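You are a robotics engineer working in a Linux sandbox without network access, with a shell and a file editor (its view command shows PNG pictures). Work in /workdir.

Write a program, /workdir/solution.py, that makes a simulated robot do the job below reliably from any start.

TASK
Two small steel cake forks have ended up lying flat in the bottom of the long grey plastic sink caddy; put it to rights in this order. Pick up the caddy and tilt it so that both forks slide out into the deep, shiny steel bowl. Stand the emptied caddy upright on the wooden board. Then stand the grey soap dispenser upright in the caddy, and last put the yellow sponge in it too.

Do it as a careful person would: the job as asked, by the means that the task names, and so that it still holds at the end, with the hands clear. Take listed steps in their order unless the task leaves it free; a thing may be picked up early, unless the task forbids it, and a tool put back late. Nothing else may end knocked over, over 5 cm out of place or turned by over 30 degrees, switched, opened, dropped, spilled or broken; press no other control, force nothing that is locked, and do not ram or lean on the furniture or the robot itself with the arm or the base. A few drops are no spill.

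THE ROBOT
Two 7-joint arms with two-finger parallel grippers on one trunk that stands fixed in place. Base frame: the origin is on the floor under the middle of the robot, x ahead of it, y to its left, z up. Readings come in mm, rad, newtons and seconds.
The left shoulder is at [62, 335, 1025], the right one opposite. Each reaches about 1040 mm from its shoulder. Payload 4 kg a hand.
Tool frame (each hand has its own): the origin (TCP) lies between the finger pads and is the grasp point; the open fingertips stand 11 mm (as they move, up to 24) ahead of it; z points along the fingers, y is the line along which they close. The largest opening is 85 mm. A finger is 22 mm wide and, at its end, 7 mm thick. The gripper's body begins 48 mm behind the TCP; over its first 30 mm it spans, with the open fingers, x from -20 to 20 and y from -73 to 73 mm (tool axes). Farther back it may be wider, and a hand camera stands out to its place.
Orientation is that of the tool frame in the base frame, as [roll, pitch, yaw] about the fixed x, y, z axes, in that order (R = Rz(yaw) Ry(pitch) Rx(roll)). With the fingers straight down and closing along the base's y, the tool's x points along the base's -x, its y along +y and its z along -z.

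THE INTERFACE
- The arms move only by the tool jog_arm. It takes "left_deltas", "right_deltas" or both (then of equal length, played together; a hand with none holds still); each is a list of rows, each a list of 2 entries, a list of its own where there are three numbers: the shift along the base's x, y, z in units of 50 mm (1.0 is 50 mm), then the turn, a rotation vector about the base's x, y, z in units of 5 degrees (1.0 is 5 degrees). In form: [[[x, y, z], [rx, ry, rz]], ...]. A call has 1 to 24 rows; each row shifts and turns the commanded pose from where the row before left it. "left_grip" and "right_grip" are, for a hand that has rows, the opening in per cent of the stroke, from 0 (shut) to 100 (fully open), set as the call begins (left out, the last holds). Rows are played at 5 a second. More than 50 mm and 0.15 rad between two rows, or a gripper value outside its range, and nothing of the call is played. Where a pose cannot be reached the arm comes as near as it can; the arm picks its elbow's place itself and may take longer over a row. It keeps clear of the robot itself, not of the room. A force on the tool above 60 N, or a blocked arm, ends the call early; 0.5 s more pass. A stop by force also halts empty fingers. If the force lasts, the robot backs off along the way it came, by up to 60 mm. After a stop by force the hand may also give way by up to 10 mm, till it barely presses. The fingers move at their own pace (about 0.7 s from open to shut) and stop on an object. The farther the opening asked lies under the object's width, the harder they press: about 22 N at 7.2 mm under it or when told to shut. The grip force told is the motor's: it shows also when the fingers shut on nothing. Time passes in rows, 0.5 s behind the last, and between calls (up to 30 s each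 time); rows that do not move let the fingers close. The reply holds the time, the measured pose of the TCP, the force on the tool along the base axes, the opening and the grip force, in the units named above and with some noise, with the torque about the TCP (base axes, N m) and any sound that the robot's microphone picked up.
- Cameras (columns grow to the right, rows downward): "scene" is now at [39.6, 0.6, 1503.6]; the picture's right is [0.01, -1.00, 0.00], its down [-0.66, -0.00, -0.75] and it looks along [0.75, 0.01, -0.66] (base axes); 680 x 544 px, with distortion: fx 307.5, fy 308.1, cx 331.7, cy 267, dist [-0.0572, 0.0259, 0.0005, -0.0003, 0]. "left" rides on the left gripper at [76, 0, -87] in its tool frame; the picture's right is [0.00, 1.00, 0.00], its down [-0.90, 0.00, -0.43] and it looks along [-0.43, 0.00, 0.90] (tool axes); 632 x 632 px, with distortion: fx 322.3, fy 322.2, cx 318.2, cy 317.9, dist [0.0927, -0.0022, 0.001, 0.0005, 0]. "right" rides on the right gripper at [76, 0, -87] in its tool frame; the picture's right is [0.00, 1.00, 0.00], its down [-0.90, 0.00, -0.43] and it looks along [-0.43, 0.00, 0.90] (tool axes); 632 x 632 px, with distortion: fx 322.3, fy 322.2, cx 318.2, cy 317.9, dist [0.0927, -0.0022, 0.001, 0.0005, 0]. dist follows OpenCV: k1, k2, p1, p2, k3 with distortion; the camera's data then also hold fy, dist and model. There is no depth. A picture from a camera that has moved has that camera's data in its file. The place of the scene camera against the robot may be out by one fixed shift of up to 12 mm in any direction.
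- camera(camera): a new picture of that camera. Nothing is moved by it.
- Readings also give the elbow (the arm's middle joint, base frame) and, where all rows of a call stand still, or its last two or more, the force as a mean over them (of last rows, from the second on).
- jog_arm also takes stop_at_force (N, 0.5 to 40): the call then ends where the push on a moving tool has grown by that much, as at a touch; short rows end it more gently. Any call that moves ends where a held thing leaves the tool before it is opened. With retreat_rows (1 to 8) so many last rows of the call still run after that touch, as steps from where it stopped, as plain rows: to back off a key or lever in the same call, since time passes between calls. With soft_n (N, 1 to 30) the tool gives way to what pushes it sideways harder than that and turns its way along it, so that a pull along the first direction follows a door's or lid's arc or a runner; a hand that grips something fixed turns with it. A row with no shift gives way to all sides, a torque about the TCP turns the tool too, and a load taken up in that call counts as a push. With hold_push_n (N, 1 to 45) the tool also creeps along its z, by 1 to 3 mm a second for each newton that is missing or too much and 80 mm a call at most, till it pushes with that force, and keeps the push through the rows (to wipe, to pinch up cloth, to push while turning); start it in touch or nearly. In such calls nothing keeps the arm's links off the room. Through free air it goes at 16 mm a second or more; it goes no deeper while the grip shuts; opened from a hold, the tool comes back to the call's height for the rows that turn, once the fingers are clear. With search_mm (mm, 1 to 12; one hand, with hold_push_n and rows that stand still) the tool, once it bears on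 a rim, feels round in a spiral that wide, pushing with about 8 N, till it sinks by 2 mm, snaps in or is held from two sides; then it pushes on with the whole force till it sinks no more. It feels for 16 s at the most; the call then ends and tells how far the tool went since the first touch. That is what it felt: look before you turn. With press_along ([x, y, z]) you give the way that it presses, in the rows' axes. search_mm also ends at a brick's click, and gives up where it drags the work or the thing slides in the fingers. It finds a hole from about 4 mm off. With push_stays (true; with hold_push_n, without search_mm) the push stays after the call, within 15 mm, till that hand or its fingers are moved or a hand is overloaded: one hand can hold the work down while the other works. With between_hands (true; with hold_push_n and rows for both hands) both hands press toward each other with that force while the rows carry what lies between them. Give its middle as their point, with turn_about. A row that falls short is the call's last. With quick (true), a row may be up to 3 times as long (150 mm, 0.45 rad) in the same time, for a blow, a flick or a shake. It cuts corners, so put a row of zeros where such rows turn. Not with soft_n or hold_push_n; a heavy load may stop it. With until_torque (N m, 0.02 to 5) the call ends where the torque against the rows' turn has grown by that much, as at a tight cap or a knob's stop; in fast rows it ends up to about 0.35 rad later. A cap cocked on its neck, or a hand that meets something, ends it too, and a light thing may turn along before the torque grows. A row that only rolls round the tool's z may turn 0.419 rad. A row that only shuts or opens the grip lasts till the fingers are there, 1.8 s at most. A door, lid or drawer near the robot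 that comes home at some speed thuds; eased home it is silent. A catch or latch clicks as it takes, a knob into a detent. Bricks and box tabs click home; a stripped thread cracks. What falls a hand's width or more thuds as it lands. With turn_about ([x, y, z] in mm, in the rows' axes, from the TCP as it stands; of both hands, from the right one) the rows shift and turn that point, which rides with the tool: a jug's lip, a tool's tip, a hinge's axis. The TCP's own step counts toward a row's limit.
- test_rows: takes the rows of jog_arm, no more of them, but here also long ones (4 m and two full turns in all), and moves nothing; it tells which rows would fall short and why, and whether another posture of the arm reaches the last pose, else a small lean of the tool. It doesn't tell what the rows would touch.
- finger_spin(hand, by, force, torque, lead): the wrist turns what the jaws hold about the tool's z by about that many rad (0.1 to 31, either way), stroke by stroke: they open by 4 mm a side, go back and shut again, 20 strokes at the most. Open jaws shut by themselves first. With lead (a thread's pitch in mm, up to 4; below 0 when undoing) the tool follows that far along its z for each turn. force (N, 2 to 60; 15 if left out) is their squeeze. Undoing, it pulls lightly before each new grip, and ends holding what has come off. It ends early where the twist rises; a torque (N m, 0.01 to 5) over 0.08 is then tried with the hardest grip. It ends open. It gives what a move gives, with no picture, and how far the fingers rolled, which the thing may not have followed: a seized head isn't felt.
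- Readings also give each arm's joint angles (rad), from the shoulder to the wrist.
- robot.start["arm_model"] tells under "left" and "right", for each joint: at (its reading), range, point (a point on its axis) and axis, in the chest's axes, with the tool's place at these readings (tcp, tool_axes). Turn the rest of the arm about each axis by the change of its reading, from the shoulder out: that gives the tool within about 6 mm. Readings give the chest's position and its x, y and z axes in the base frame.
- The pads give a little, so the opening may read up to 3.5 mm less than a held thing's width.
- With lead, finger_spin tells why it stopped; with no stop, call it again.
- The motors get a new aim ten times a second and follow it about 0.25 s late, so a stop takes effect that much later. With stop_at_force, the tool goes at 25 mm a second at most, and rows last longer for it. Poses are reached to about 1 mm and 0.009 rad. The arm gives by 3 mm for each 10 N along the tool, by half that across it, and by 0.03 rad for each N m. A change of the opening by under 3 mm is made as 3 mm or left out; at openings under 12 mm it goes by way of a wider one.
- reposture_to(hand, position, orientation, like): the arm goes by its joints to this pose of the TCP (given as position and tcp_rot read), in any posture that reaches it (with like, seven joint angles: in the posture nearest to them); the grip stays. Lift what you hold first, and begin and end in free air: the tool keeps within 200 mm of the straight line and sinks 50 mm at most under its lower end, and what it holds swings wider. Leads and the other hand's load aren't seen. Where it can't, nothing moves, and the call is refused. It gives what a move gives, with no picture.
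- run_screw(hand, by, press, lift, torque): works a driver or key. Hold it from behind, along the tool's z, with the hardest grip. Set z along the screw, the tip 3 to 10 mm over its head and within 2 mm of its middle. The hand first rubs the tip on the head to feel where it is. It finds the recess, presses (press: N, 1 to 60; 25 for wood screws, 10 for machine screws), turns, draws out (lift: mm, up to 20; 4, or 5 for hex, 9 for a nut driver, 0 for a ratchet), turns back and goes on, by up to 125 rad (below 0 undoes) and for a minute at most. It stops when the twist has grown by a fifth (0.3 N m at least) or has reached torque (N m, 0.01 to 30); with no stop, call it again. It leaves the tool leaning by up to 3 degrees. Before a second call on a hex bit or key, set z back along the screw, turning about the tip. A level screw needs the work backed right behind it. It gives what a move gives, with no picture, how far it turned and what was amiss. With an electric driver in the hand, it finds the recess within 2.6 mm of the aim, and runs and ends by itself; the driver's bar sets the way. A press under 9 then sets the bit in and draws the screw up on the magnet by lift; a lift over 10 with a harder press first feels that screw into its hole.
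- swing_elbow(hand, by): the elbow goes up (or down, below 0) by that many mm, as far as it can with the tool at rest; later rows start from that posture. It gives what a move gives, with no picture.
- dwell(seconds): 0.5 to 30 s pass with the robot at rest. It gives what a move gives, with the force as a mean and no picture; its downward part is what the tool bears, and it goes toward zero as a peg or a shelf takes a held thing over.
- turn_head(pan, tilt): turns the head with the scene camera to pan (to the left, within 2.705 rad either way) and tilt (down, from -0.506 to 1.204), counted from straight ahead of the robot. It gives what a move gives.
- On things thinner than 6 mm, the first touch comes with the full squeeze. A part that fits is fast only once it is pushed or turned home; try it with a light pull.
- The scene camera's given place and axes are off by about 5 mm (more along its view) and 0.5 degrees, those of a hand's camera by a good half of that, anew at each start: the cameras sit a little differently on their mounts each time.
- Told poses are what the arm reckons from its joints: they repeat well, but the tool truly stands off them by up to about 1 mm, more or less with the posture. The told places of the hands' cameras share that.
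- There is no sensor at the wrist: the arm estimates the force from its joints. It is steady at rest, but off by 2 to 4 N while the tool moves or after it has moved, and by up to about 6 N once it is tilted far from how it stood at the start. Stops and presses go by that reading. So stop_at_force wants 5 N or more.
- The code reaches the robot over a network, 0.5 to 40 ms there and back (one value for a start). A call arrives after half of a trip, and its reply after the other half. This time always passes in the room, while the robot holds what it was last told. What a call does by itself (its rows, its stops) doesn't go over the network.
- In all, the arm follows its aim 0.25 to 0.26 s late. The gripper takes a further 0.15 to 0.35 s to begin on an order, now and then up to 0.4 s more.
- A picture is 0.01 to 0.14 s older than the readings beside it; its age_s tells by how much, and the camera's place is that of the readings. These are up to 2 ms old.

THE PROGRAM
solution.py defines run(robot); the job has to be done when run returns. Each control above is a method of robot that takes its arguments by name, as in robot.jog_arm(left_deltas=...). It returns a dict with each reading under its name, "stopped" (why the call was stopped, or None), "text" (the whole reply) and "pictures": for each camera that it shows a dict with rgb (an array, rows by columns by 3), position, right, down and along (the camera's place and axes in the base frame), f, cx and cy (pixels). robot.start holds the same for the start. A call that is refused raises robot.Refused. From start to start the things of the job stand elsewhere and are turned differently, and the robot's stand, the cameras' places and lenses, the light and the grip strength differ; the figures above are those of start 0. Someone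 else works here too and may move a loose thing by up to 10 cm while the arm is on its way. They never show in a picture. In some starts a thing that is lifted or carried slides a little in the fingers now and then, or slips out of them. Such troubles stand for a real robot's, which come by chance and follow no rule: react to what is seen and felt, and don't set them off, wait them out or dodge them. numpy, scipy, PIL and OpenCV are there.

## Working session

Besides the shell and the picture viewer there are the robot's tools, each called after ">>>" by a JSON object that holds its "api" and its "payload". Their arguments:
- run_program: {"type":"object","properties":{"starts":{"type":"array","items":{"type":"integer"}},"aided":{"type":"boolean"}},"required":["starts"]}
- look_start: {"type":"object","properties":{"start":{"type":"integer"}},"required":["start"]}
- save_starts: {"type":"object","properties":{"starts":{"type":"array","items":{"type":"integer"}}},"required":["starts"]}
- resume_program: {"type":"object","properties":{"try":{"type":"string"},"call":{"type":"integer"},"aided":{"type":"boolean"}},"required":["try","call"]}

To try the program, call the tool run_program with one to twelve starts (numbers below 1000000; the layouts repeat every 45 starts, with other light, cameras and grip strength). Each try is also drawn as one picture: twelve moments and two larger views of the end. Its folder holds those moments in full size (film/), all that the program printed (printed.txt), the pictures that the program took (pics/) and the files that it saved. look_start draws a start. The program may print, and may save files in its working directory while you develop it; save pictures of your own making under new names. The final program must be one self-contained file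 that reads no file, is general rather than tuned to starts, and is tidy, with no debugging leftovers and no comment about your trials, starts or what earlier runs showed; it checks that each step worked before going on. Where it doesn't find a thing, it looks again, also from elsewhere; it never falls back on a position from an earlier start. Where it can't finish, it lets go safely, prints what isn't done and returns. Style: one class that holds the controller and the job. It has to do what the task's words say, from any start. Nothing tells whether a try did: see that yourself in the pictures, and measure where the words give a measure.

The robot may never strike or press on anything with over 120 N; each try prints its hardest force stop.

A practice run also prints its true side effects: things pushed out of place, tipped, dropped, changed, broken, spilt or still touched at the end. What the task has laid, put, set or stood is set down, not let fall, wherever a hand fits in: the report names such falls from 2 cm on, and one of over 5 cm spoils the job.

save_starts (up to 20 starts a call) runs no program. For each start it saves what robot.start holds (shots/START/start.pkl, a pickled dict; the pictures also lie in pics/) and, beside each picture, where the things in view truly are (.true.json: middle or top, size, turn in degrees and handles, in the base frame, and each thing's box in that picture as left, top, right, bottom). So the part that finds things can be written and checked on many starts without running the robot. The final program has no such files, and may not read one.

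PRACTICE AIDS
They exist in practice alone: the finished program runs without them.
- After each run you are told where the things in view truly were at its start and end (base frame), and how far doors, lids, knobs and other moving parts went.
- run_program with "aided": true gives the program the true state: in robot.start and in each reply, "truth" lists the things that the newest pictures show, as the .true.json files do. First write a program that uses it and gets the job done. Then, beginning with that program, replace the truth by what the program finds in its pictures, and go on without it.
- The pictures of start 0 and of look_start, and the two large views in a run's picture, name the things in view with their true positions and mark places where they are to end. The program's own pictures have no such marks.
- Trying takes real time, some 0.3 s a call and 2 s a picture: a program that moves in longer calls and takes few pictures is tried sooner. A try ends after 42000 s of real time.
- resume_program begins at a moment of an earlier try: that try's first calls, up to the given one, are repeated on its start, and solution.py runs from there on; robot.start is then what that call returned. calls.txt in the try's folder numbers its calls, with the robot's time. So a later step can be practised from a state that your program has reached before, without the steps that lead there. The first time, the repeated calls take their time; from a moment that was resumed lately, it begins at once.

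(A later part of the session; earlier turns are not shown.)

```bash
cd /workdir && cat > summ.py <<'E'
import json,sys,pickle,glob,os
import numpy as np
def truth(s):
    T={}
    for c in ['scene','left','right']:
        j=json.load(open(f'shots/{s}/pics/000_{c}.true.json'))
        for t in j['things']:
            if 'centre' in t: T[t['name']]=t
    return T
if __name__=='__main__':
  for s in sorted(int(d) for d in os.listdir('shots')):
    T=truth(s)
    st=pickle.load(open(f'shots/{s}/start.pkl','rb'))
    def f(n):
        if n not in T: return '      --       '
        t=T[n]; return '%4d %4d %4d'%(t['centre'][0],t['centre'][1],t.get('yaw',0))
    print('%2d'%s,'pan %5.2f'%st['head pan, tilt'][0],'| sp',f('dish sponge'),'| cad',f('sink caddy'),'| bowl',f('small steel mixing bowl'),'| brd',f('sandwich board'),'| disp',f('washing-up liquid dispenser'), T['sink caddy']['size'] if 'sink caddy' in T else None)
E
python3 summ.py
```

```text
 0 pan  0.01 | sp  827 -191    0 | cad  832  -47 -150 | bowl  709  140  -45 | brd  589 -211   37 | disp  848  412  -21 [200.0, 85.0, 55.0]
 1 pan -0.72 | sp  400 -720    0 | cad  540 -636 -102 | bowl  518 -412   -3 | brd  211 -588  -15 | disp  892 -343 -175 [200.0, 85.0, 55.0]
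 2 pan  0.05 | sp  827 -191    0 | cad  774   16 -132 | bowl  652  134 -130 | brd  622 -232  128 | disp  889  385  139 [200.0, 85.0, 55.0]
 3 pan -0.69 | sp  350 -720    0 | cad  485 -639  109 | bowl  453 -415 -175 | brd  168 -570   -3 | disp  863 -289  -98 [200.0, 85.0, 55.0]
 4 pan -0.75 | sp  400 -720    0 | cad  516 -615 -107 | bowl  517 -388  137 | brd  246 -617  175 | disp  868 -244  -46 [200.0, 85.0, 55.0]
 5 pan -0.04 | sp  827 -191    0 | cad  844  -23  -58 | bowl  675   92   47 | brd  626 -211   48 | disp  779  221 -178 [200.0, 85.0, 55.0]
 6 pan -0.66 | sp  450 -720    0 | cad  561 -605 -168 | bowl  600 -402  -90 | brd  303 -590  120 | disp  960 -271  147 [200.0, 85.0, 55.0]
 7 pan -0.07 | sp  827 -191    0 | cad  810    0 -143 | bowl  649  134   14 | brd  651 -249 -123 | disp  805  247  -98 [200.0, 85.0, 55.0]
 8 pan  0.04 | sp  827 -191    0 | cad  887  -65    5 | bowl  681  117   40 | brd  647 -233   66 | disp  841  416 -124 [200.0, 85.0, 55.0]
 9 pan  0.11 | sp  827 -191    0 | cad  874    3  146 | bowl  635  126  132 | brd  622 -198   67 | disp  875  434   23 [200.0, 85.0, 55.0]
10 pan  0.02 | sp  827 -191    0 | cad  899  -23  144 | bowl  691  117   95 | brd  563 -247  -47 | disp  829  437 -158 [200.0, 85.0, 55.0]
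11 pan  0.06 | sp  827 -191    0 | cad  747  -10   45 | bowl  651   95  -51 | brd  599 -235  137 | disp  880  441 -104 [200.0, 85.0, 55.0]
12 pan  0.04 | sp  827 -191    0 | cad  738  -66   50 | bowl  635  103  -36 | brd  547 -268 -125 | disp  843  310 -180 [200.0, 85.0, 55.0]
13 pan  0.09 | sp  827 -191    0 | cad  817  -37   57 | bowl  699  120   82 | brd  623 -185 -103 | disp  855  472 -172 [200.0, 85.0, 55.0]
14 pan -0.83 | sp  400 -720    0 | cad  531 -639 -116 | bowl  532 -378 -161 | brd  260 -635 -166 | disp  890 -348 -152 [200.0, 85.0, 55.0]
15 pan  0.12 | sp  827 -191    0 | cad  861  -50  -58 | bowl  733  123  -45 | brd  614 -236  135 | disp  824  441   29 [200.0, 85.0, 55.0]
16 pan -0.87 | sp  400 -720    0 | cad  470 -590   32 | bowl  570 -364   96 | brd  234 -617 -111 | disp  910 -361 -123 [200.0, 85.0, 55.0]
17 pan -0.89 | sp  400 -720    0 | cad  543 -605  104 | bowl  533 -377 -157 | brd  221 -617   95 | disp  905 -329  110 [200.0, 85.0, 55.0]
18 pan -0.03 | sp  827 -191    0 | cad  859  -35  -41 | bowl  679  126 -136 | brd  617 -218   -4 | disp  904  399  -55 [200.0, 85.0, 55.0]
19 pan  0.10 | sp  827 -191    0 | cad  926  -19  -43 | bowl  682  140  -13 | brd  625 -253  -60 | disp  818  531 -115 [200.0, 85.0, 55.0]
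20 pan -0.19 | sp  827 -191    0 | cad  837  -40 -132 | bowl  681  126  -57 | brd  637 -254   49 | disp  812  287   37 [200.0, 85.0, 55.0]
21 pan  0.04 | sp  827 -191    0 | cad  905   -4  128 | bowl  656  133   22 | brd  583 -222  -33 | disp  866  415  -85 [200.0, 85.0, 55.0]
22 pan -0.81 | sp  350 -720    0 | cad  545 -658   88 | bowl  448 -331   94 | brd  148 -631  111 | disp  829 -342  144 [200.0, 85.0, 55.0]
23 pan  0.17 | sp  827 -191    0 | cad  841  -46 -132 | bowl  646  135  151 | brd  602 -202   45 | disp  849  334 -178 [200.0, 85.0, 55.0]
24 pan -0.87 | sp  400 -720    0 | cad  537 -591  131 | bowl  467 -328  169 | brd  200 -577 -172 | disp  916 -378  -77 [200.0, 85.0, 55.0]
25 pan -0.77 | sp  400 -720    0 | cad  532 -506  -12 | bowl  477 -337  172 | brd  245 -626  165 | disp  663 -354 -162 [200.0, 85.0, 55.0]
26 pan -0.01 | sp  827 -191    0 | cad  785  -58 -129 | bowl  682   73  155 | brd  563 -287 -135 | disp  936  413  -48 [200.0, 85.0, 55.0]
27 pan  0.03 | sp  827 -191    0 | cad  837  -70  137 | bowl  635   95  121 | brd  663 -245   74 | disp  731  201  130 [200.0, 85.0, 55.0]
28 pan  0.10 | sp  827 -191    0 | cad  784    9   43 | bowl  709  140  -45 | brd  631 -206  -36 | disp  891  419  171 [200.0, 85.0, 55.0]
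29 pan -0.70 | sp  450 -720    0 | cad  585 -605   18 | bowl  540 -403  -13 | brd  337 -638   86 | disp  944 -270   96 [200.0, 85.0, 55.0]
30 pan -0.83 | sp  450 -720    0 | cad  574 -608   -3 | bowl  586 -395    7 | brd  272 -643  165 | disp  722 -408    0 [200.0, 85.0, 55.0]
31 pan -0.59 | sp  350 -720    0 | cad  477 -637  -84 | bowl  468 -363  -93 | brd  291 -566  -93 | disp  887 -337 -150 [200.0, 85.0, 55.0]
32 pan -0.95 | sp  250 -720    0 | cad  386 -634  -12 | bowl  344 -473   -8 | brd  102 -617   29 | disp  779 -394   14 [200.0, 85.0, 55.0]
33 pan -0.11 | sp  827 -191    0 | cad  840  -27   99 | bowl  709  140  -45 | brd  625 -250  172 | disp  858  400  -56 [200.0, 85.0, 55.0]
34 pan -0.86 | sp  250 -720    0 | cad  347 -560  169 | bowl  376 -377  -77 | brd   60 -662 -174 | disp  763 -304    6 [200.0, 85.0, 55.0]
```

```bash
cd /workdir && cat > room.py <<'E'
from summ import *
import matplotlib
E
python3 -c "import matplotlib" ; pip list 2>/dev/null | head -40; python3 -c "
import cv2,numpy as np
a=cv2.imread('shots/4/pics/000_scene.png')[130:330,90:490]
b=cv2.imread('shots/25/pics/000_scene.png')[130:330,90:490]
cv2.imwrite('pics/z.png',cv2.resize(np.vstack([a,b]),None,fx=3,fy=3,interpolation=cv2.INTER_CUBIC))
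"; rm room.py
```

```text
Traceback (most recent call last):
  File "<string>", line 1, in <module>
    import matplotlib
ModuleNotFoundError: No module named 'matplotlib'
```

View /workdir/pics/z.png

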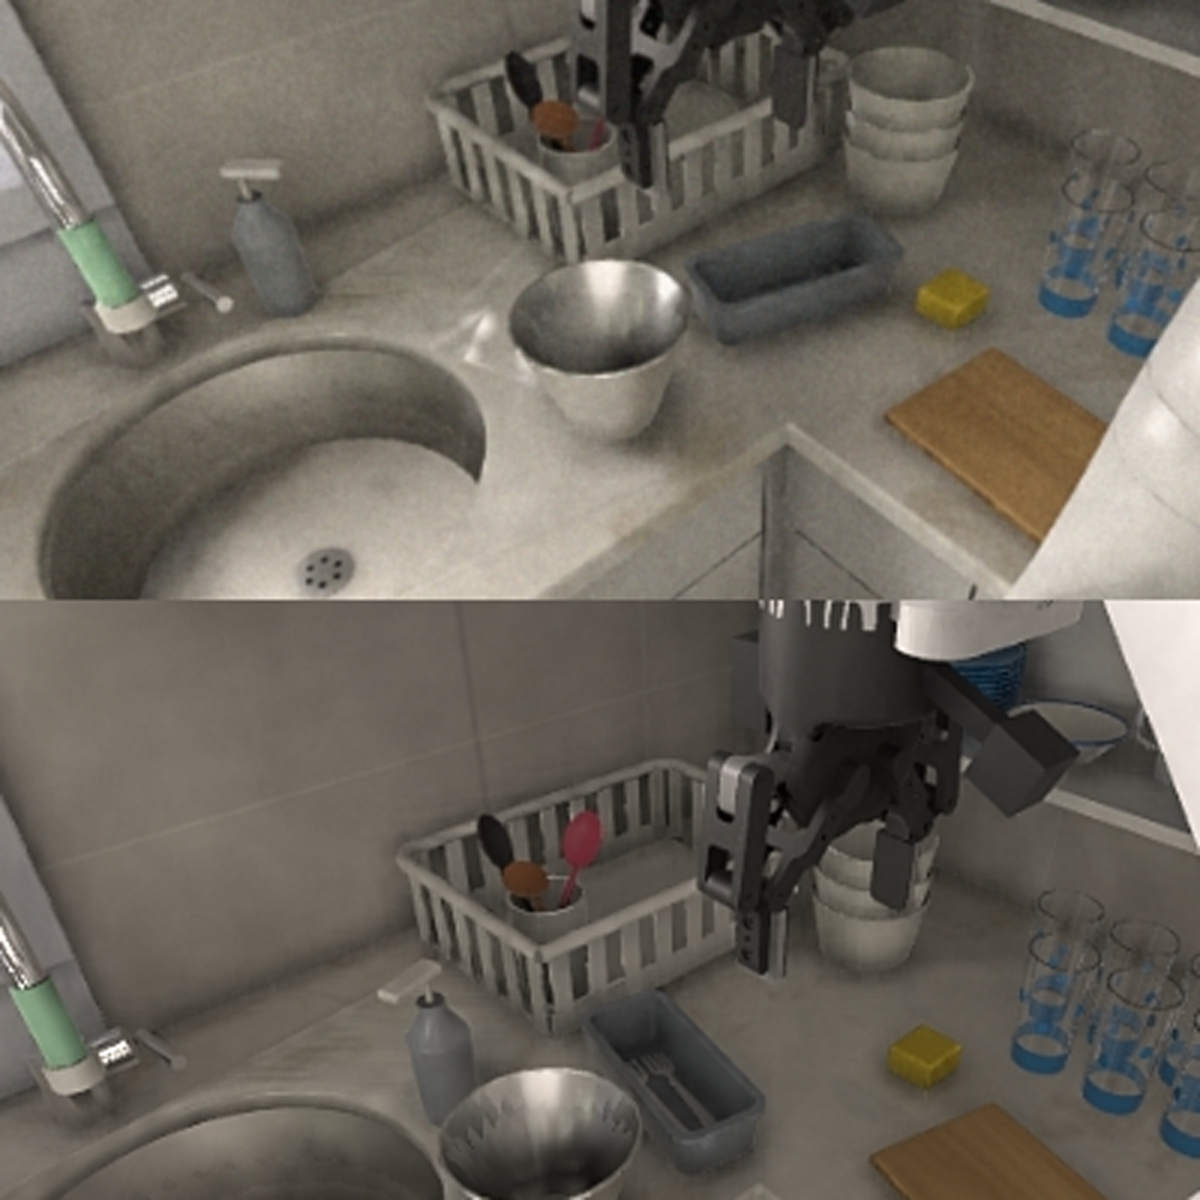

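```bash
mkdir -p /workdir/dev && cd /workdir && mv summ.py dev/ && cat > dev/common.py <<'E'
import json,pickle,os,sys
import numpy as np, cv2
W='/workdir'
def truth(s):
    T={}
    for c in ['scene','left','right']:
        j=json.load(open(f'{W}/shots/{s}/pics/000_{c}.true.json'))
        for t in j['things']:
            if 'centre' in t: T[t['name']]=t
    return T
def start(s): return pickle.load(open(f'{W}/shots/{s}/start.pkl','rb'))
def Rz(a): c,s=np.cos(a),np.sin(a); return np.array([[c,-s,0],[s,c,0],[0,0,1.]])
def room(s):
    "returns R,t with p_room=R p+t"
    sp=truth(s)['dish sponge']['centre']
    if sp[1]>-500: return Rz(-np.pi/4),np.zeros(3)
    return np.eye(3),np.array([450-sp[0],0,0.])
def loadpic(path):
    p=json.load(open(path[:-4]+'.json')); p['rgb']=cv2.imread(path)[:,:,::-1].copy()
    for k in('position','right','down','along','dist'): p[k]=np.array(p[k],float)
    return p
def proj(p,P):
    P=np.asarray(P,float); d=P-p['position']
    z=d@p['along']; x=d@p['right']/z; y=d@p['down']/z
    k1,k2,p1,p2,k3=p['dist']; r2=x*x+y*y; f=1+k1*r2+k2*r2*r2+k3*r2**3
    xd=x*f+2*p1*x*y+p2*(r2+2*x*x); yd=y*f+p1*(r2+2*y*y)+2*p2*x*y
    u=np.stack([p['f']*xd+p['cx'],p['fy']*yd+p['cy']],-1)
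    u[(z<1)|(r2>3)]=-1e4
    return u
def ray(p,uv):
    K=np.array([[p['f'],0,p['cx']],[0,p['fy'],p['cy']],[0,0,1]])
    n=cv2.undistortPoints(np.asarray(uv,float).reshape(-1,1,2),K,np.asarray(p['dist'],float)).reshape(-1,2)
    d=n[:,:1]*p['right']+n[:,1:]*p['down']+p['along']
    return d/np.linalg.norm(d,axis=1,keepdims=True)
def toroom(p,s):
    R,t=room(s); q=dict(p); q['position']=R@p['position']+t
    for k in('right','down','along'): q[k]=R@p[k]
    return q
def tri(rays):
    A=np.zeros((3,3));b=np.zeros(3)
    for o,d in rays:
        M=np.eye(3)-np.outer(d,d);A+=M;b+=M@o
    return np.linalg.solve(A,b)
E
cat > dev/ortho.py <<'E'
from common import *
xs=np.arange(1150,-100,-1.25); ys=np.arange(300,-1200,-1.25)
X,Y=np.meshgrid(xs,ys,indexing='ij')
P=np.stack([X,Y,np.full_like(X,900)],-1)
st=[]
for s in range(35):
    p=toroom(start(s)['pictures']['scene'],s)
    u=proj(p,P).astype(np.float32)
    im=cv2.remap(p['rgb'],u[...,0],u[...,1],cv2.INTER_LINEAR).astype(np.float32)
    im[im.sum(-1)==0]=np.nan
    st.append(im.astype(np.float16))
im=np.nan_to_num(np.nanmedian(np.array(st),0)).astype(np.uint8)[:,:,::-1].copy()
def px(x,y): return (int((300-y)/1.25),int((1150-x)/1.25))
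for x in range(0,1200,100): cv2.line(im,px(x,300),px(x,-1200),(90,90,90),1); cv2.putText(im,str(x),px(x,290),0,.5,(0,0,255))
for y in range(-1100,300,100): cv2.line(im,px(1150,y),px(-100,y),(90,90,90),1); cv2.putText(im,str(y),px(1130,y),0,.5,(0,0,255))
for s in range(35):
    R,t=room(s);T=truth(s)
    for n,c in(('sink caddy',(255,0,0)),('small steel mixing bowl',(0,255,0)),('sandwich board',(0,128,255)),('washing-up liquid dispenser',(255,0,255))):
        q=R@T[n]['centre']+t; cv2.circle(im,px(*q[:2]),3,c,-1)
        if n=='sink caddy':
            a=np.radians(T[n]['yaw']);d=R@[np.cos(a),np.sin(a),0]*100
            cv2.line(im,px(*(q-d)[:2]),px(*(q+d)[:2]),c,1)
cv2.imwrite(W+'/pics/ortho.png',im)
E
cd dev && python3 ortho.py 2>&1 | tail -3
```

```text
/workdir/dev/ortho.py:12: RuntimeWarning: All-NaN slice encountered
  im=np.nan_to_num(np.nanmedian(np.array(st),0)).astype(np.uint8)[:,:,::-1].copy()
```

View /workdir/pics/ortho.png

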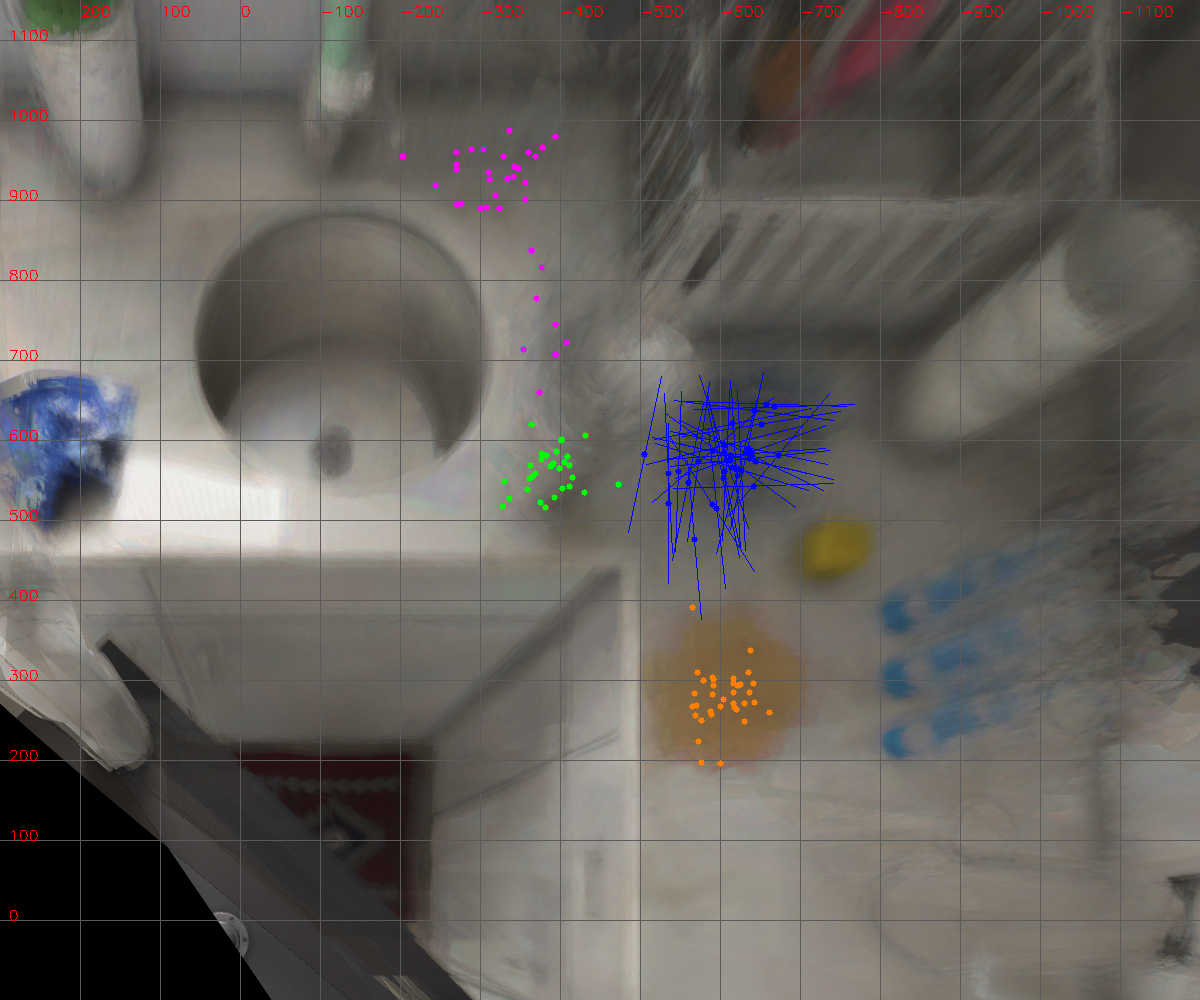

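```bash
cd /workdir && cat > dev/base.py <<'E'
import numpy as np, pickle, time
from scipy.spatial.transform import Rotation as Rot
def unit(v): v=np.asarray(v,float); return v/np.linalg.norm(v)
def tool(az,lean,roll=0):
    "z leans by lean(deg) toward azimuth az; roll 0: camera on the far/upper side"
    return (Rot.from_euler('z',az,degrees=True)*Rot.from_euler('y',-lean,degrees=True)*Rot.from_euler('x',180,degrees=True)*Rot.from_euler('z',roll,degrees=True)).as_matrix()
class B:
    def __init__(s,robot):
        s.r=robot; s.last=robot.start; s.log=[]
    def pose(s,h): return np.array(s.last[h+'_position'],float),Rot.from_euler('xyz',s.last[h+'_tcp_rot']).as_matrix()
    def call(s,name,**k):
        r=getattr(s.r,name)(**k)
        if 'left_position' in r: s.last=r
        s.log.append((name,k,{a:b for a,b in r.items() if a!='pictures'}))
        pickle.dump(s.log,open('log.pkl','wb'))
        return r
    def show(s,h,tag=''):
        r=s.last
        print(tag,h,r['time_s'],r[h+'_position'],r[h+'_tcp_rot'],'q',r[h+'_joint angles'],'el',r[h+'_elbow'],'F',r[h+'_force'],'w',r[h+'_grip_width'],r['stopped'],list(r.get('pictures',{})))
    def rows(s,h,p,R,step=40,ang=0.12):
        p0,R0=s.pose(h); d=np.asarray(p,float)-p0; w=Rot.from_matrix(R@R0.T).as_rotvec()
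        n=int(max(1,np.ceil(np.linalg.norm(d)/step),np.ceil(np.linalg.norm(w)/ang)))
        return [[list(d/n/50),list(np.degrees(w)/n/5)]]*n
    def move(s,h,p,R=None,grip=None,step=40,ang=.12,**k):
        if R is None: R=s.pose(h)[1]
        rows=s.rows(h,p,R,step,ang)
        for i in range(0,len(rows),24):
            a={h+'_deltas':rows[i:i+24]}
            if grip is not None: a[h+'_grip']=grip
            r=s.call('jog_arm',**a,**k)
            s.show(h,'move')
            if r['stopped']: break
        return r
    def truth(s,name):
        for t in s.r.start['truth']:
            if t['name']==name and 'centre' in t: return t
E
cat dev/base.py > solution.py && cat >> solution.py <<'E'
def run(robot):
    b=B(robot); h='right'
    print([t['name'] for t in robot.start['truth']])
    p,R=b.pose(h)
    r=b.call('test_rows',right_deltas=[[[10,0,0],[0,0,0]],[[10,0,0],[0,0,0]]]); print({k:v for k,v in r.items()})
    r=b.call('turn_head',pan=-0.6,tilt=0.2); print(r.keys(), list(r.get('pictures',{})))
    r=b.call('camera',camera='scene'); print(r.keys(), r['text'])
    b.move(h,p+[0,0,-50],tool(0,10,100))
    b.move(h,[380,-400,1200],tool(-30,30,0))
    b.call('camera',camera='right')
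    c=np.array(b.truth('sink caddy')['centre'])
    b.move(h,c+[-60,40,200],tool(-30,30,0))
    b.call('camera',camera='right')
    b.move(h,c+[-30,20,110],tool(-30,35,0))
    b.call('camera',camera='right')
    b.move(h,c+[-110,20,70],tool(-10,60,0))
    b.call('camera',camera='right')
    b.move(h,c+[-60,40,200],tool(-30,30,0))
    c=np.array(b.truth('small steel mixing bowl')['centre'])
    b.move(h,c+[-30,0,150],tool(0,30,0))
    b.call('camera',camera='right')
    c=np.array(b.truth('washing-up liquid dispenser')['centre'])
    b.move(h,c+[-250,0,150],tool(0,70,0))
    b.call('camera',camera='right')
    b.move(h,c+[-80,0,30],tool(0,75,0))
    b.call('camera',camera='right')
    b.call('camera',camera='scene')
    b.call('turn_head',pan=-0.8,tilt=0.7)
    b.call('camera',camera='scene')
E
```

```text
(no output)
```

>>> {"api": "run_program", "payload": {"starts": [4], "aided": true}}

```text
start 4: the program ran to its end; ended at 11 s after 22 calls; force stops 0; side effects: none; picture: runs/003_start4/film.png
truly, at the start (base frame, mm): sink caddy middle [516.0, -615.0, 927.0], turned -107.0 degrees; small steel mixing bowl middle [517.0, -388.0, 956.0], turned 137.0 degrees; cake fork middle [529.0, -619.0, 907.0], turned -107.0 degrees; sandwich board middle [246.0, -617.0, 906.0], turned 175.0 degrees; washing-up liquid dispenser middle [868.0, -244.0, 963.0], turned -46.0 degrees; dish sponge middle [400.0, -720.0, 915.0]; hob spark button middle [505.0, 375.0, 964.0], slid to -0.0 (shut 0.0, open 3.0); front left hob knob middle [585.0, 375.0, 970.0], turned to 0.0 degrees (shut 0.0, open 160.0); blue dish cloth middle [524.0, 217.0, 916.0], its own corners [[437.0, 247.0, 901.0], [485.0, 147.0, 902.0], [604.0, 129.0, 901.0], [564.0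, 329.0, 924.0]], 51% lying open; steel soup pot lid middle [605.0, 555.0, 1089.0], turned -90.0 degrees; back left hob knob middle [670.0, 375.0, 970.0], turned to 0.0 degrees (shut 0.0, open 160.0); steel soup pot middle [605.0, 555.0, 1027.0], turned -90.0 degrees; hob drawer middle [626.0, 379.0, 764.0], slid to 0.0 (shut 0.0, open 379.0)
truly, at the end (base frame, mm): sink caddy middle [516.0, -615.0, 927.0], turned -107.0 degrees; small steel mixing bowl middle [517.0, -388.0, 956.0], turned 137.0 degrees; cake fork middle [529.0, -619.0, 907.0], turned -107.0 degrees; sandwich board middle [246.0, -617.0, 906.0], turned 175.0 degrees; washing-up liquid dispenser middle [868.0, -244.0, 963.0], turned -46.0 degrees; sink caddy top [516.0, -615.0, 906.0], turned -107.0 degrees; dish sponge middle [400.0, -720.0, 915.0]; hob spark button middle [505.0, 375.0, 964.0], slid to -0.0 (shut 0.0, open 3.0); front left hob knob middle [585.0, 375.0, 970.0], turned to 0.0 degrees (shut 0.0, open 160.0); blue dish cloth middle [524.0, 217.0, 916.0], its own corners [[437.0, 247.0, 901.0], [485.0, 147.0, 902.0], [604.0, 129.0, 901.0], [564.0, 329.0, 924.0]], 51% lying open; steel soup pot lid middle [605.0, 555.0, 1089.0], turned -90.0 degrees; back left hob knob middle [670.0, 375.0, 970.0], turned to 0.0 degrees (shut 0.0, open 160.0); steel soup pot middle [605.0, 555.0, 1027.0], turned -90.0 degrees; hob drawer middle [626.0, 379.0, 764.0], slid to 0.0 (shut 0.0, open 379.0)
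truly, parts that move: hob spark button slides from 0 (shut) to 3 (open) mm: -0 at the start, -0 to -0 on the way, -0 at the end; front left hob knob turns from 0 (shut) to 160 (open) degrees: 0 at the start, 0 to 0 on the way, 0 at the end; back left hob knob turns from 0 (shut) to 160 (open) degrees: 0 at the start, 0 to 0 on the way, 0 at the end; hob drawer slides from 0 (shut) to 379 (open) mm: 0 at the start, 0 to 0 on the way, 0 at the end
ow': 0.0, 'shut_open': [0.0, 160.0]}, {'name': 'steel soup pot', 'centre': [605.0, 555.0, 1027.0], 'size': [275.0, 196.0, 85.0], 'yaw': -90.0, 'tilt': 0, 'foot_top_z': [985.0, 1070.0], 'handles': [[605.0, 425.0, 1054.0], [605.0, 685.0, 1054.0]]}, {'name': 'hob drawer', 'centre': [626.0, 379.0, 764.0], 'handles': [[402.0, 379.0, 790.0]], 'moves': 'slides', 'axis': [-1.0, 0.0, 0.0], 'now': 0.0, 'shut_open': [0.0, 379.0]}], 'pictures': {}}
dict_keys(['stopped', 'text', 'time_s', 'left_position', 'left_tcp_rot', 'left_force', 'left_wrist_torque', 'left_grip_width', 'left_grip_force', 'left_joint angles', 'left_elbow', 'right_position', 'right_tcp_rot', 'right_force', 'right_wrist_torque', 'right_grip_width', 'right_grip_force', 'right_joint angles', 'right_elbow', 'chest position', 'chest axes', 'head pan, tilt', 'truth', 'pictures']) []
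dict_keys(['stopped', 'text', 'taken', 'truth', 'pictures']) taken
move right 3.4 [312.9, -336.0, 1242.9] [-3.06, 0.059, -2.435] q [1.758, -0.527, 0.775, 1.398, 0.52, 2.047, 3.06] el [106.0, -533.0, 1391.0] F [0.7, -0.6, -0.3] w 85.3 None []
move right 4.1 [313.0, -335.7, 1241.9] [-3.054, 0.056, -2.421] q [1.761, -0.527, 0.773, 1.403, 0.524, 2.047, 3.068] el [106.0, -533.0, 1391.0] F [0.8, -1.7, -1.8] w 85.3 None []
move right 4.8 [313.5, -337.2, 1239.4] [-3.046, 0.058, -2.412] q [1.773, -0.541, 0.761, 1.417, 0.539, 2.047, 3.058] el [109.8, -536.9, 1387.9] F [0.9, -0.7, -1.2] w 85.3 None []
move right 5.5 [315.4, -338.6, 1237.3] [-3.045, 0.058, -2.403] q [1.778, -0.548, 0.766, 1.422, 0.545, 2.044, 3.065] el [111.1, -539.0, 1385.9] F [0.2, -0.7, 0.1] w 85.3 None []
move right 6.3 [315.3, -340.3, 1233.6] [-3.035, 0.05, -2.384] q [1.798, -0.562, 0.757, 1.44, 0.562, 2.049, 3.06] el [117.2, -542.9, 1382.9] F [-0.6, -0.2, -0.8] w 85.3 None []
move right 7.0 [315.8, -340.2, 1232.8] [-3.028, 0.052, -2.375] q [1.796, -0.564, 0.75, 1.447, 0.569, 2.046, 3.063] el [116.0, -544.0, 1382.9] F [0.5, 0.2, 0.9] w 85.3 None []
move right 7.7 [317.2, -340.0, 1231.0] [-3.028, 0.052, -2.366] q [1.801, -0.567, 0.754, 1.452, 0.571, 2.04, 3.07] el [118.0, -545.0, 1382.0] F [1.0, -0.5, 0.7] w 85.3 None []
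move right 8.4 [320.3, -338.5, 1228.9] [-3.009, 0.046, -2.339] q [1.841, -0.578, 0.75, 1.463, 0.597, 2.051, 3.063] el [126.8, -546.0, 1379.2] F [-0.7, -0.9, 0.1] w 85.3 None []
move right 9.2 [335.0, -334.3, 1218.6] [-2.962, 0.023, -2.281] q [1.937, -0.595, 0.778, 1.494, 0.665, 2.049, 3.067] el [150.0, -543.9, 1376.0] F [0.0, 0.5, 0.0] w 85.3 None []
```

```bash
cd /workdir/runs/003_start4 && ls . pics film | head -70 | tr '\n' ' '; head -5 calls.txt | cut -c1-300; python3 -c "
import pickle
L=pickle.load(open('log.pkl','rb'))
for n,k,r in L[:5]:
    print(n,str(k)[:200]); print('   ',list(r)[:6]); print('   ',r['text'][:1200] if n!='turn_head' else '')
"
```

```text
.: calls.txt film film.png log.pkl pics printed.txt solution.py  film: 00_0s.png 01_0s.png 02_1s.png 03_1s.png 04_7s.png 05_7s.png 06_9s.png 07_9s.png 08_11s.png 09_11s.png 10_11s.png 11_11s.png  pics: 000_left.json 000_left.png 000_right.json 000_right.png 000_scene.json 000_scene.png 003_scene.json 003_scene.png 006_right.json 006_right.png 008_right.json 008_right.png 010_right.json 010_right.png 012_right.json 012_right.png 016_right.json 016_right.png 018_right.json 018_right.png 020_right.json 020_right.png 021_scene.json 021_scene.png 023_scene.json 023_scene.png 1 0.1 s test_rows
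2 1.5 s turn_head
3 1.5 s camera
4 3.4 s jog_arm
5 4.1 s jog_arm
test_rows {'right_deltas': [[[10, 0, 0], [0, 0, 0]], [[10, 0, 0], [0, 0, 0]]]}
    ['stopped', 'text', 'right hand would fall short', 'truth']
    right hand would fall short: row 1, 2 (row 1: joint 6, 7 at its end (1 is at the shoulder); short by 377.0 mm and 0.017 rad; no clear posture reaches the last pose from here)
turn_head {'pan': -0.6, 'tilt': 0.2}
    ['stopped', 'text', 'time_s', 'left_position', 'left_tcp_rot', 'left_force']
    
camera {'camera': 'scene'}
    ['stopped', 'text', 'taken', 'truth']
    taken
jog_arm {'right_deltas': [[[np.float64(0.0), np.float64(-0.00016666666666660982), np.float64(-0.08333333333333334)], [np.float64(-0.11710508174735279), np.float64(-0.1388870418757266), np.float64(1.3330982222
    ['stopped', 'text', 'time_s', 'left_position', 'left_tcp_rot', 'left_force']
    time_s: 3.4
left_position: [373.7, 335.4, 1129.0]
left_tcp_rot: [-3.141, 0.0, 3.141]
left_force: [0.0, -0.3, -0.1]
left_wrist_torque: [0.09, -0.07, 0.02]
left_grip_width: 85.3
left_grip_force: 0.0
left_joint angles: [1.731, -0.382, 1.279, 1.621, 0.367, 1.63, 2.691]
left_elbow: [94.0, 477.9, 1418.2]
right_position: [312.9, -336.0, 1242.9]
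right_tcp_rot: [-3.06, 0.059, -2.435]
right_force: [0.7, -0.6, -0.3]
right_wrist_torque: [0.04, 0.05, -0.01]
right_grip_width: 85.3
right_grip_force: 0.1
right_joint angles: [1.758, -0.527, 0.775, 1.398, 0.52, 2.047, 3.06]
right_elbow: [106.0, -533.0, 1391.0]
right hand out of reach, approached as far as the arm can: row 7 (row 7: joint 6, 7 at its end (1 is at the shoulder); short by 1.0 mm and 0.07 rad)
right joints allow a turn about the tool's z of: [6.283, 0.0]
chest position: [0.1, -0.1, 1024.7]
chest axes: [[1.0, 0.0, 0.0], [0.0, 1.0, 0.0001], [0.0, -0.0001, 1.0]]
head pan, tilt: [-0.599, 0.201]
jog_arm {'right_deltas': [[[np.float64(0.07894117647058826), np.float64(-0.07529411764705882), np.float64(-0.050470588235294225)], [np.float64(-0.4597948895675179), np.float64(0.0211388768131963), np.float64(
    ['stopped', 'text', 'time_s', 'left_position', 'left_tcp_rot', 'left_force']
    time_s: 4.1
left_position: [373.7, 335.5, 1129.0]
left_tcp_rot: [-3.141, 0.0, 3.141]
left_force: [0.1, 0.1, 0.0]
left_wrist_torque: [0.03, -0.06, 0.03]
left_grip_width: 85.3
left_grip_force: 0.0
left_joint angles: [1.731, -0.382, 1.279, 1.621, 0.367, 1.63, 2.691]
left_elbow: [94.0, 477.9, 1418.2]
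right_position: [313.0, -335.7, 1241.9]
right_tcp_rot: [-3.054, 0.056, -2.421]
right_force: [0.8, -1.7, -1.8]
right_wrist_torque: [0.23, -0.01, -0.04]
right_grip_width: 85.3
right_grip_force: 0.2
right_joint angles: [1.761, -0.527, 0.773, 1.403, 0.524, 2.047, 3.068]
right_elbow: [106.0, -533.0, 1391.0]
right hand out of reach, approached as far as the arm can: row 1 (row 1: joint 6, 7 at its end (1 is at the shoulder); short by 5.0 mm and 0.105 rad)
right joints allow a turn about the tool's z of: [6.283, 0.0]
chest position: [0.1, -0.1, 1024.7]
chest axes: [[1.0, 0.0, 0.0], [0.0, 1.0, 0.0], [0.0, 0.0, 1.0]]
head pan, tilt: [-0.599, 0.201]
```

View /workdir/runs/003_start4/film.png

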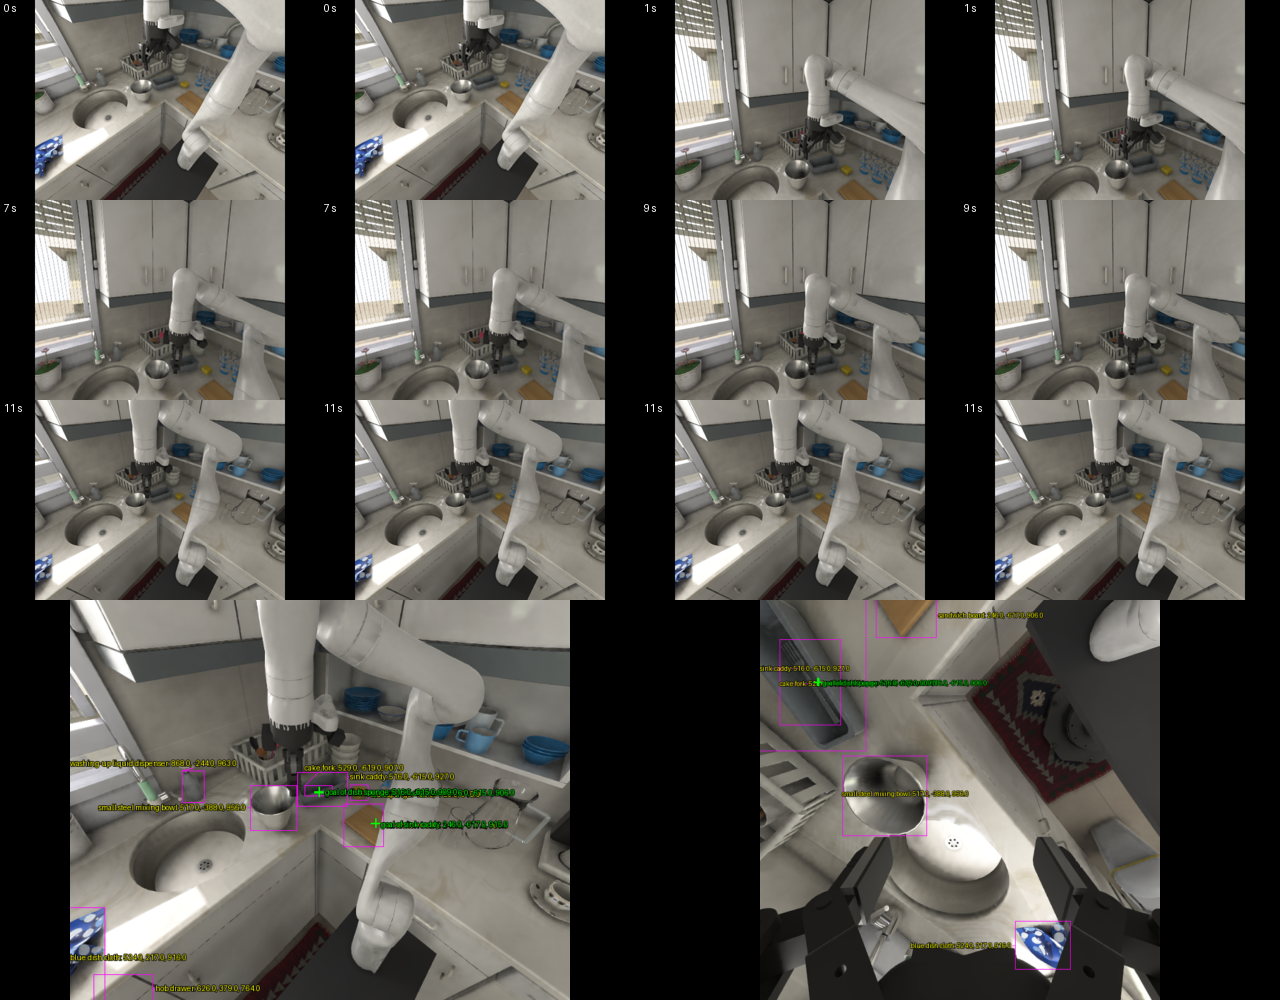

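View /workdir/runs/003_start4/pics/003_scene.png

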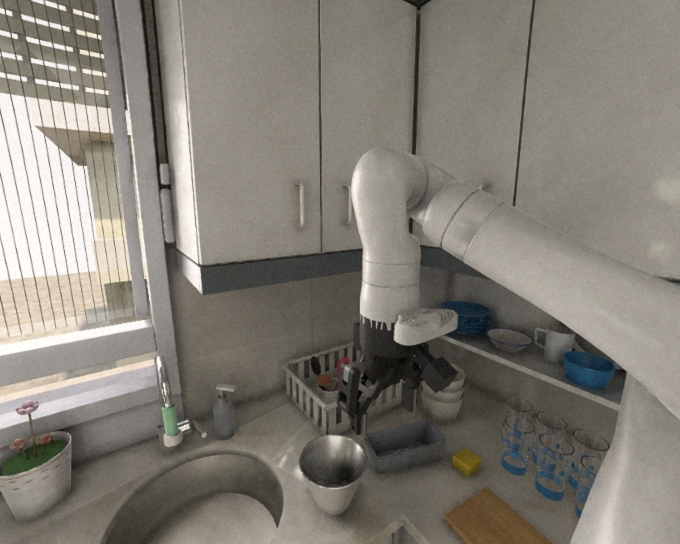

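```bash
cd /workdir/dev && cat > cab.py <<'E'
from common import *
# initial triangulation of the cabinet's lower left front corner
obs=[(0,(117,95)),(3,(156,84)),(4,(102,61))]
rs=[]
for s,uv in obs:
    p=toroom(start(s)['pictures']['scene'],s); rs.append((p['position'],ray(p,[uv])[0]))
P=tri(rs);print(P)
# ortho on candidate planes: pick the plane where views agree
ps=[toroom(start(s)['pictures']['scene'],s) for s in range(35)]
def plane(fn,A,Bz):
    a,z=np.meshgrid(A,Bz); P=fn(a,z); st=[]
    for p in ps:
        u=proj(p,P).astype(np.float32)
        g=cv2.cvtColor(p['rgb'],cv2.COLOR_RGB2GRAY).astype(np.float32); g/=np.median(g)
        im=cv2.remap(g,u[...,0],u[...,1],cv2.INTER_LINEAR); im[im==0]=np.nan; st.append(im)
    return np.nan_to_num(np.nanmedian(np.array(st),0))
import warnings; warnings.simplefilter('ignore')
out=[]
Z=np.arange(1500,1200,-2.)
for x in (660,700,740,780):
    im=plane(lambda a,z:np.stack([a*0+x,a,z],-1),np.arange(0,-1000,-2.),Z)
    im2=plane(lambda a,z:np.stack([a,a*0-x-60,z],-1),np.arange(900,-100,-2.),Z)
    im=np.clip(np.hstack([im,im2])*160,0,255).astype(np.uint8); cv2.putText(im,f'x={x} | y={-x-60}',(5,140),0,.5,255); out.append(im)
cv2.imwrite(W+'/pics/z.png',np.vstack(out))
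E
python3 cab.py
```

```text
[ 775.76787212 -187.35432349 1376.59834158]
```

View /workdir/pics/z.png

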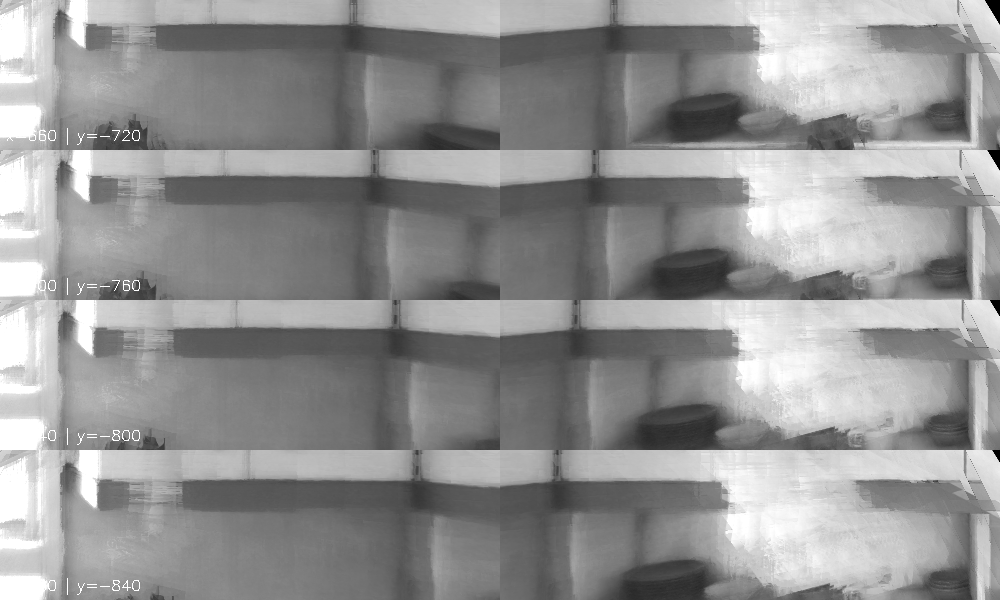

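```bash
cd /workdir && cat > dev/kin.py <<'E'
class Arm:
    def __init__(s,start,h):
        m=start['arm_model'][h]; c=np.array(start['chest position']); A=np.array(start['chest axes']).T
        s.q0=np.array(m['at']); s.lim=np.array(m['range']); s.pt=np.array(m['point'])@A.T+c
        s.ax=np.array(m['axis'])@A.T; s.ax/=np.linalg.norm(s.ax,axis=1)[:,None]
        s.tcp=A@np.array(m['tcp'])+c; s.R0=Rot.from_matrix(A@np.array(m['tool_axes']).T).as_matrix()
    def fk(s,q):
        R=np.eye(3); t=np.zeros(3); P=[];A=[]
        for i in range(7):
            P.append(R@s.pt[i]+t); A.append(R@s.ax[i])
            Q=Rot.from_rotvec(s.ax[i]*(q[i]-s.q0[i])).as_matrix()
            t=t+R@(s.pt[i]-Q@s.pt[i]); R=R@Q
        return R@s.tcp+t,R@s.R0,np.array(P),np.array(A)
    def jac(s,q):
        p,R,P,A=s.fk(q)
        return p,R,np.vstack([np.cross(A,p-P).T/1000,A.T])
    def ik(s,q,p,R,it=30):
        q=np.array(q,float)
        for _ in range(it):
            p0,R0,J=s.jac(q)
            e=np.r_[(p-p0)/1000,Rot.from_matrix(R@R0.T).as_rotvec()]
            if np.abs(e).max()<1e-4: break
            d=J.T@np.linalg.solve(J@J.T+1e-4*np.eye(6),e)
            q=np.clip(q+d*min(1,.3/np.abs(d).max()),s.lim[:,0],s.lim[:,1])
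        return q,np.abs(e).max()
E
cat dev/base.py dev/kin.py > solution.py && cat >> solution.py <<'E'
def run(robot):
    b=B(robot); h='right'; arm=Arm(robot.start,h)
    def go(p,R):
        rows=b.rows(h,p,R)
        q=np.array(b.last[h+'_joint angles'])
        for i in range(0,len(rows),2):
            r=b.call('jog_arm',right_deltas=rows[i:i+2])
            if 'out of reach' in r['text']: print('SHORT',r['text'].split('out of reach')[1][:150]); break
        b.show(h)
    p,R=b.pose(h)
    go([350,-400,1230],R)
    go([350,-400,1230],R@Rot.from_euler('z',-90,degrees=True).as_matrix())
    go([350,-400,1230],tool(0,0))
    go([420,-420,1200],tool(-30,30,0))
    b.call('camera',camera='right')
    c=np.array(b.truth('sink caddy')['centre'])
    go(c+[-40,20,200],tool(-30,30,0))
    b.call('camera',camera='right')
    go(c+[-10,0,100],tool(-30,35,0))
    b.call('camera',camera='right')
    go(c+[-70,20,70],tool(-17,60,0))
    b.call('camera',camera='right')
    go(c+[-20,0,80],tool(-17,25,0))
    b.call('camera',camera='right')
    go(c+[-60,40,200],tool(-30,30,0))
    c=np.array(b.truth('small steel mixing bowl')['centre'])
    go(c+[0,0,150],tool(0,30,0))
    b.call('camera',camera='right')
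    c=np.array(b.truth('washing-up liquid dispenser')['centre'])
    go(c+[-200,0,150],tool(5,70,0))
    b.call('camera',camera='right')
    go(c+[-60,0,30],tool(5,75,0))
    b.call('camera',camera='right')
    b.call('camera',camera='scene')
    b.call('turn_head',pan=-0.8,tilt=0.7)
    b.call('camera',camera='scene')
E
```

```text
(no output)
```

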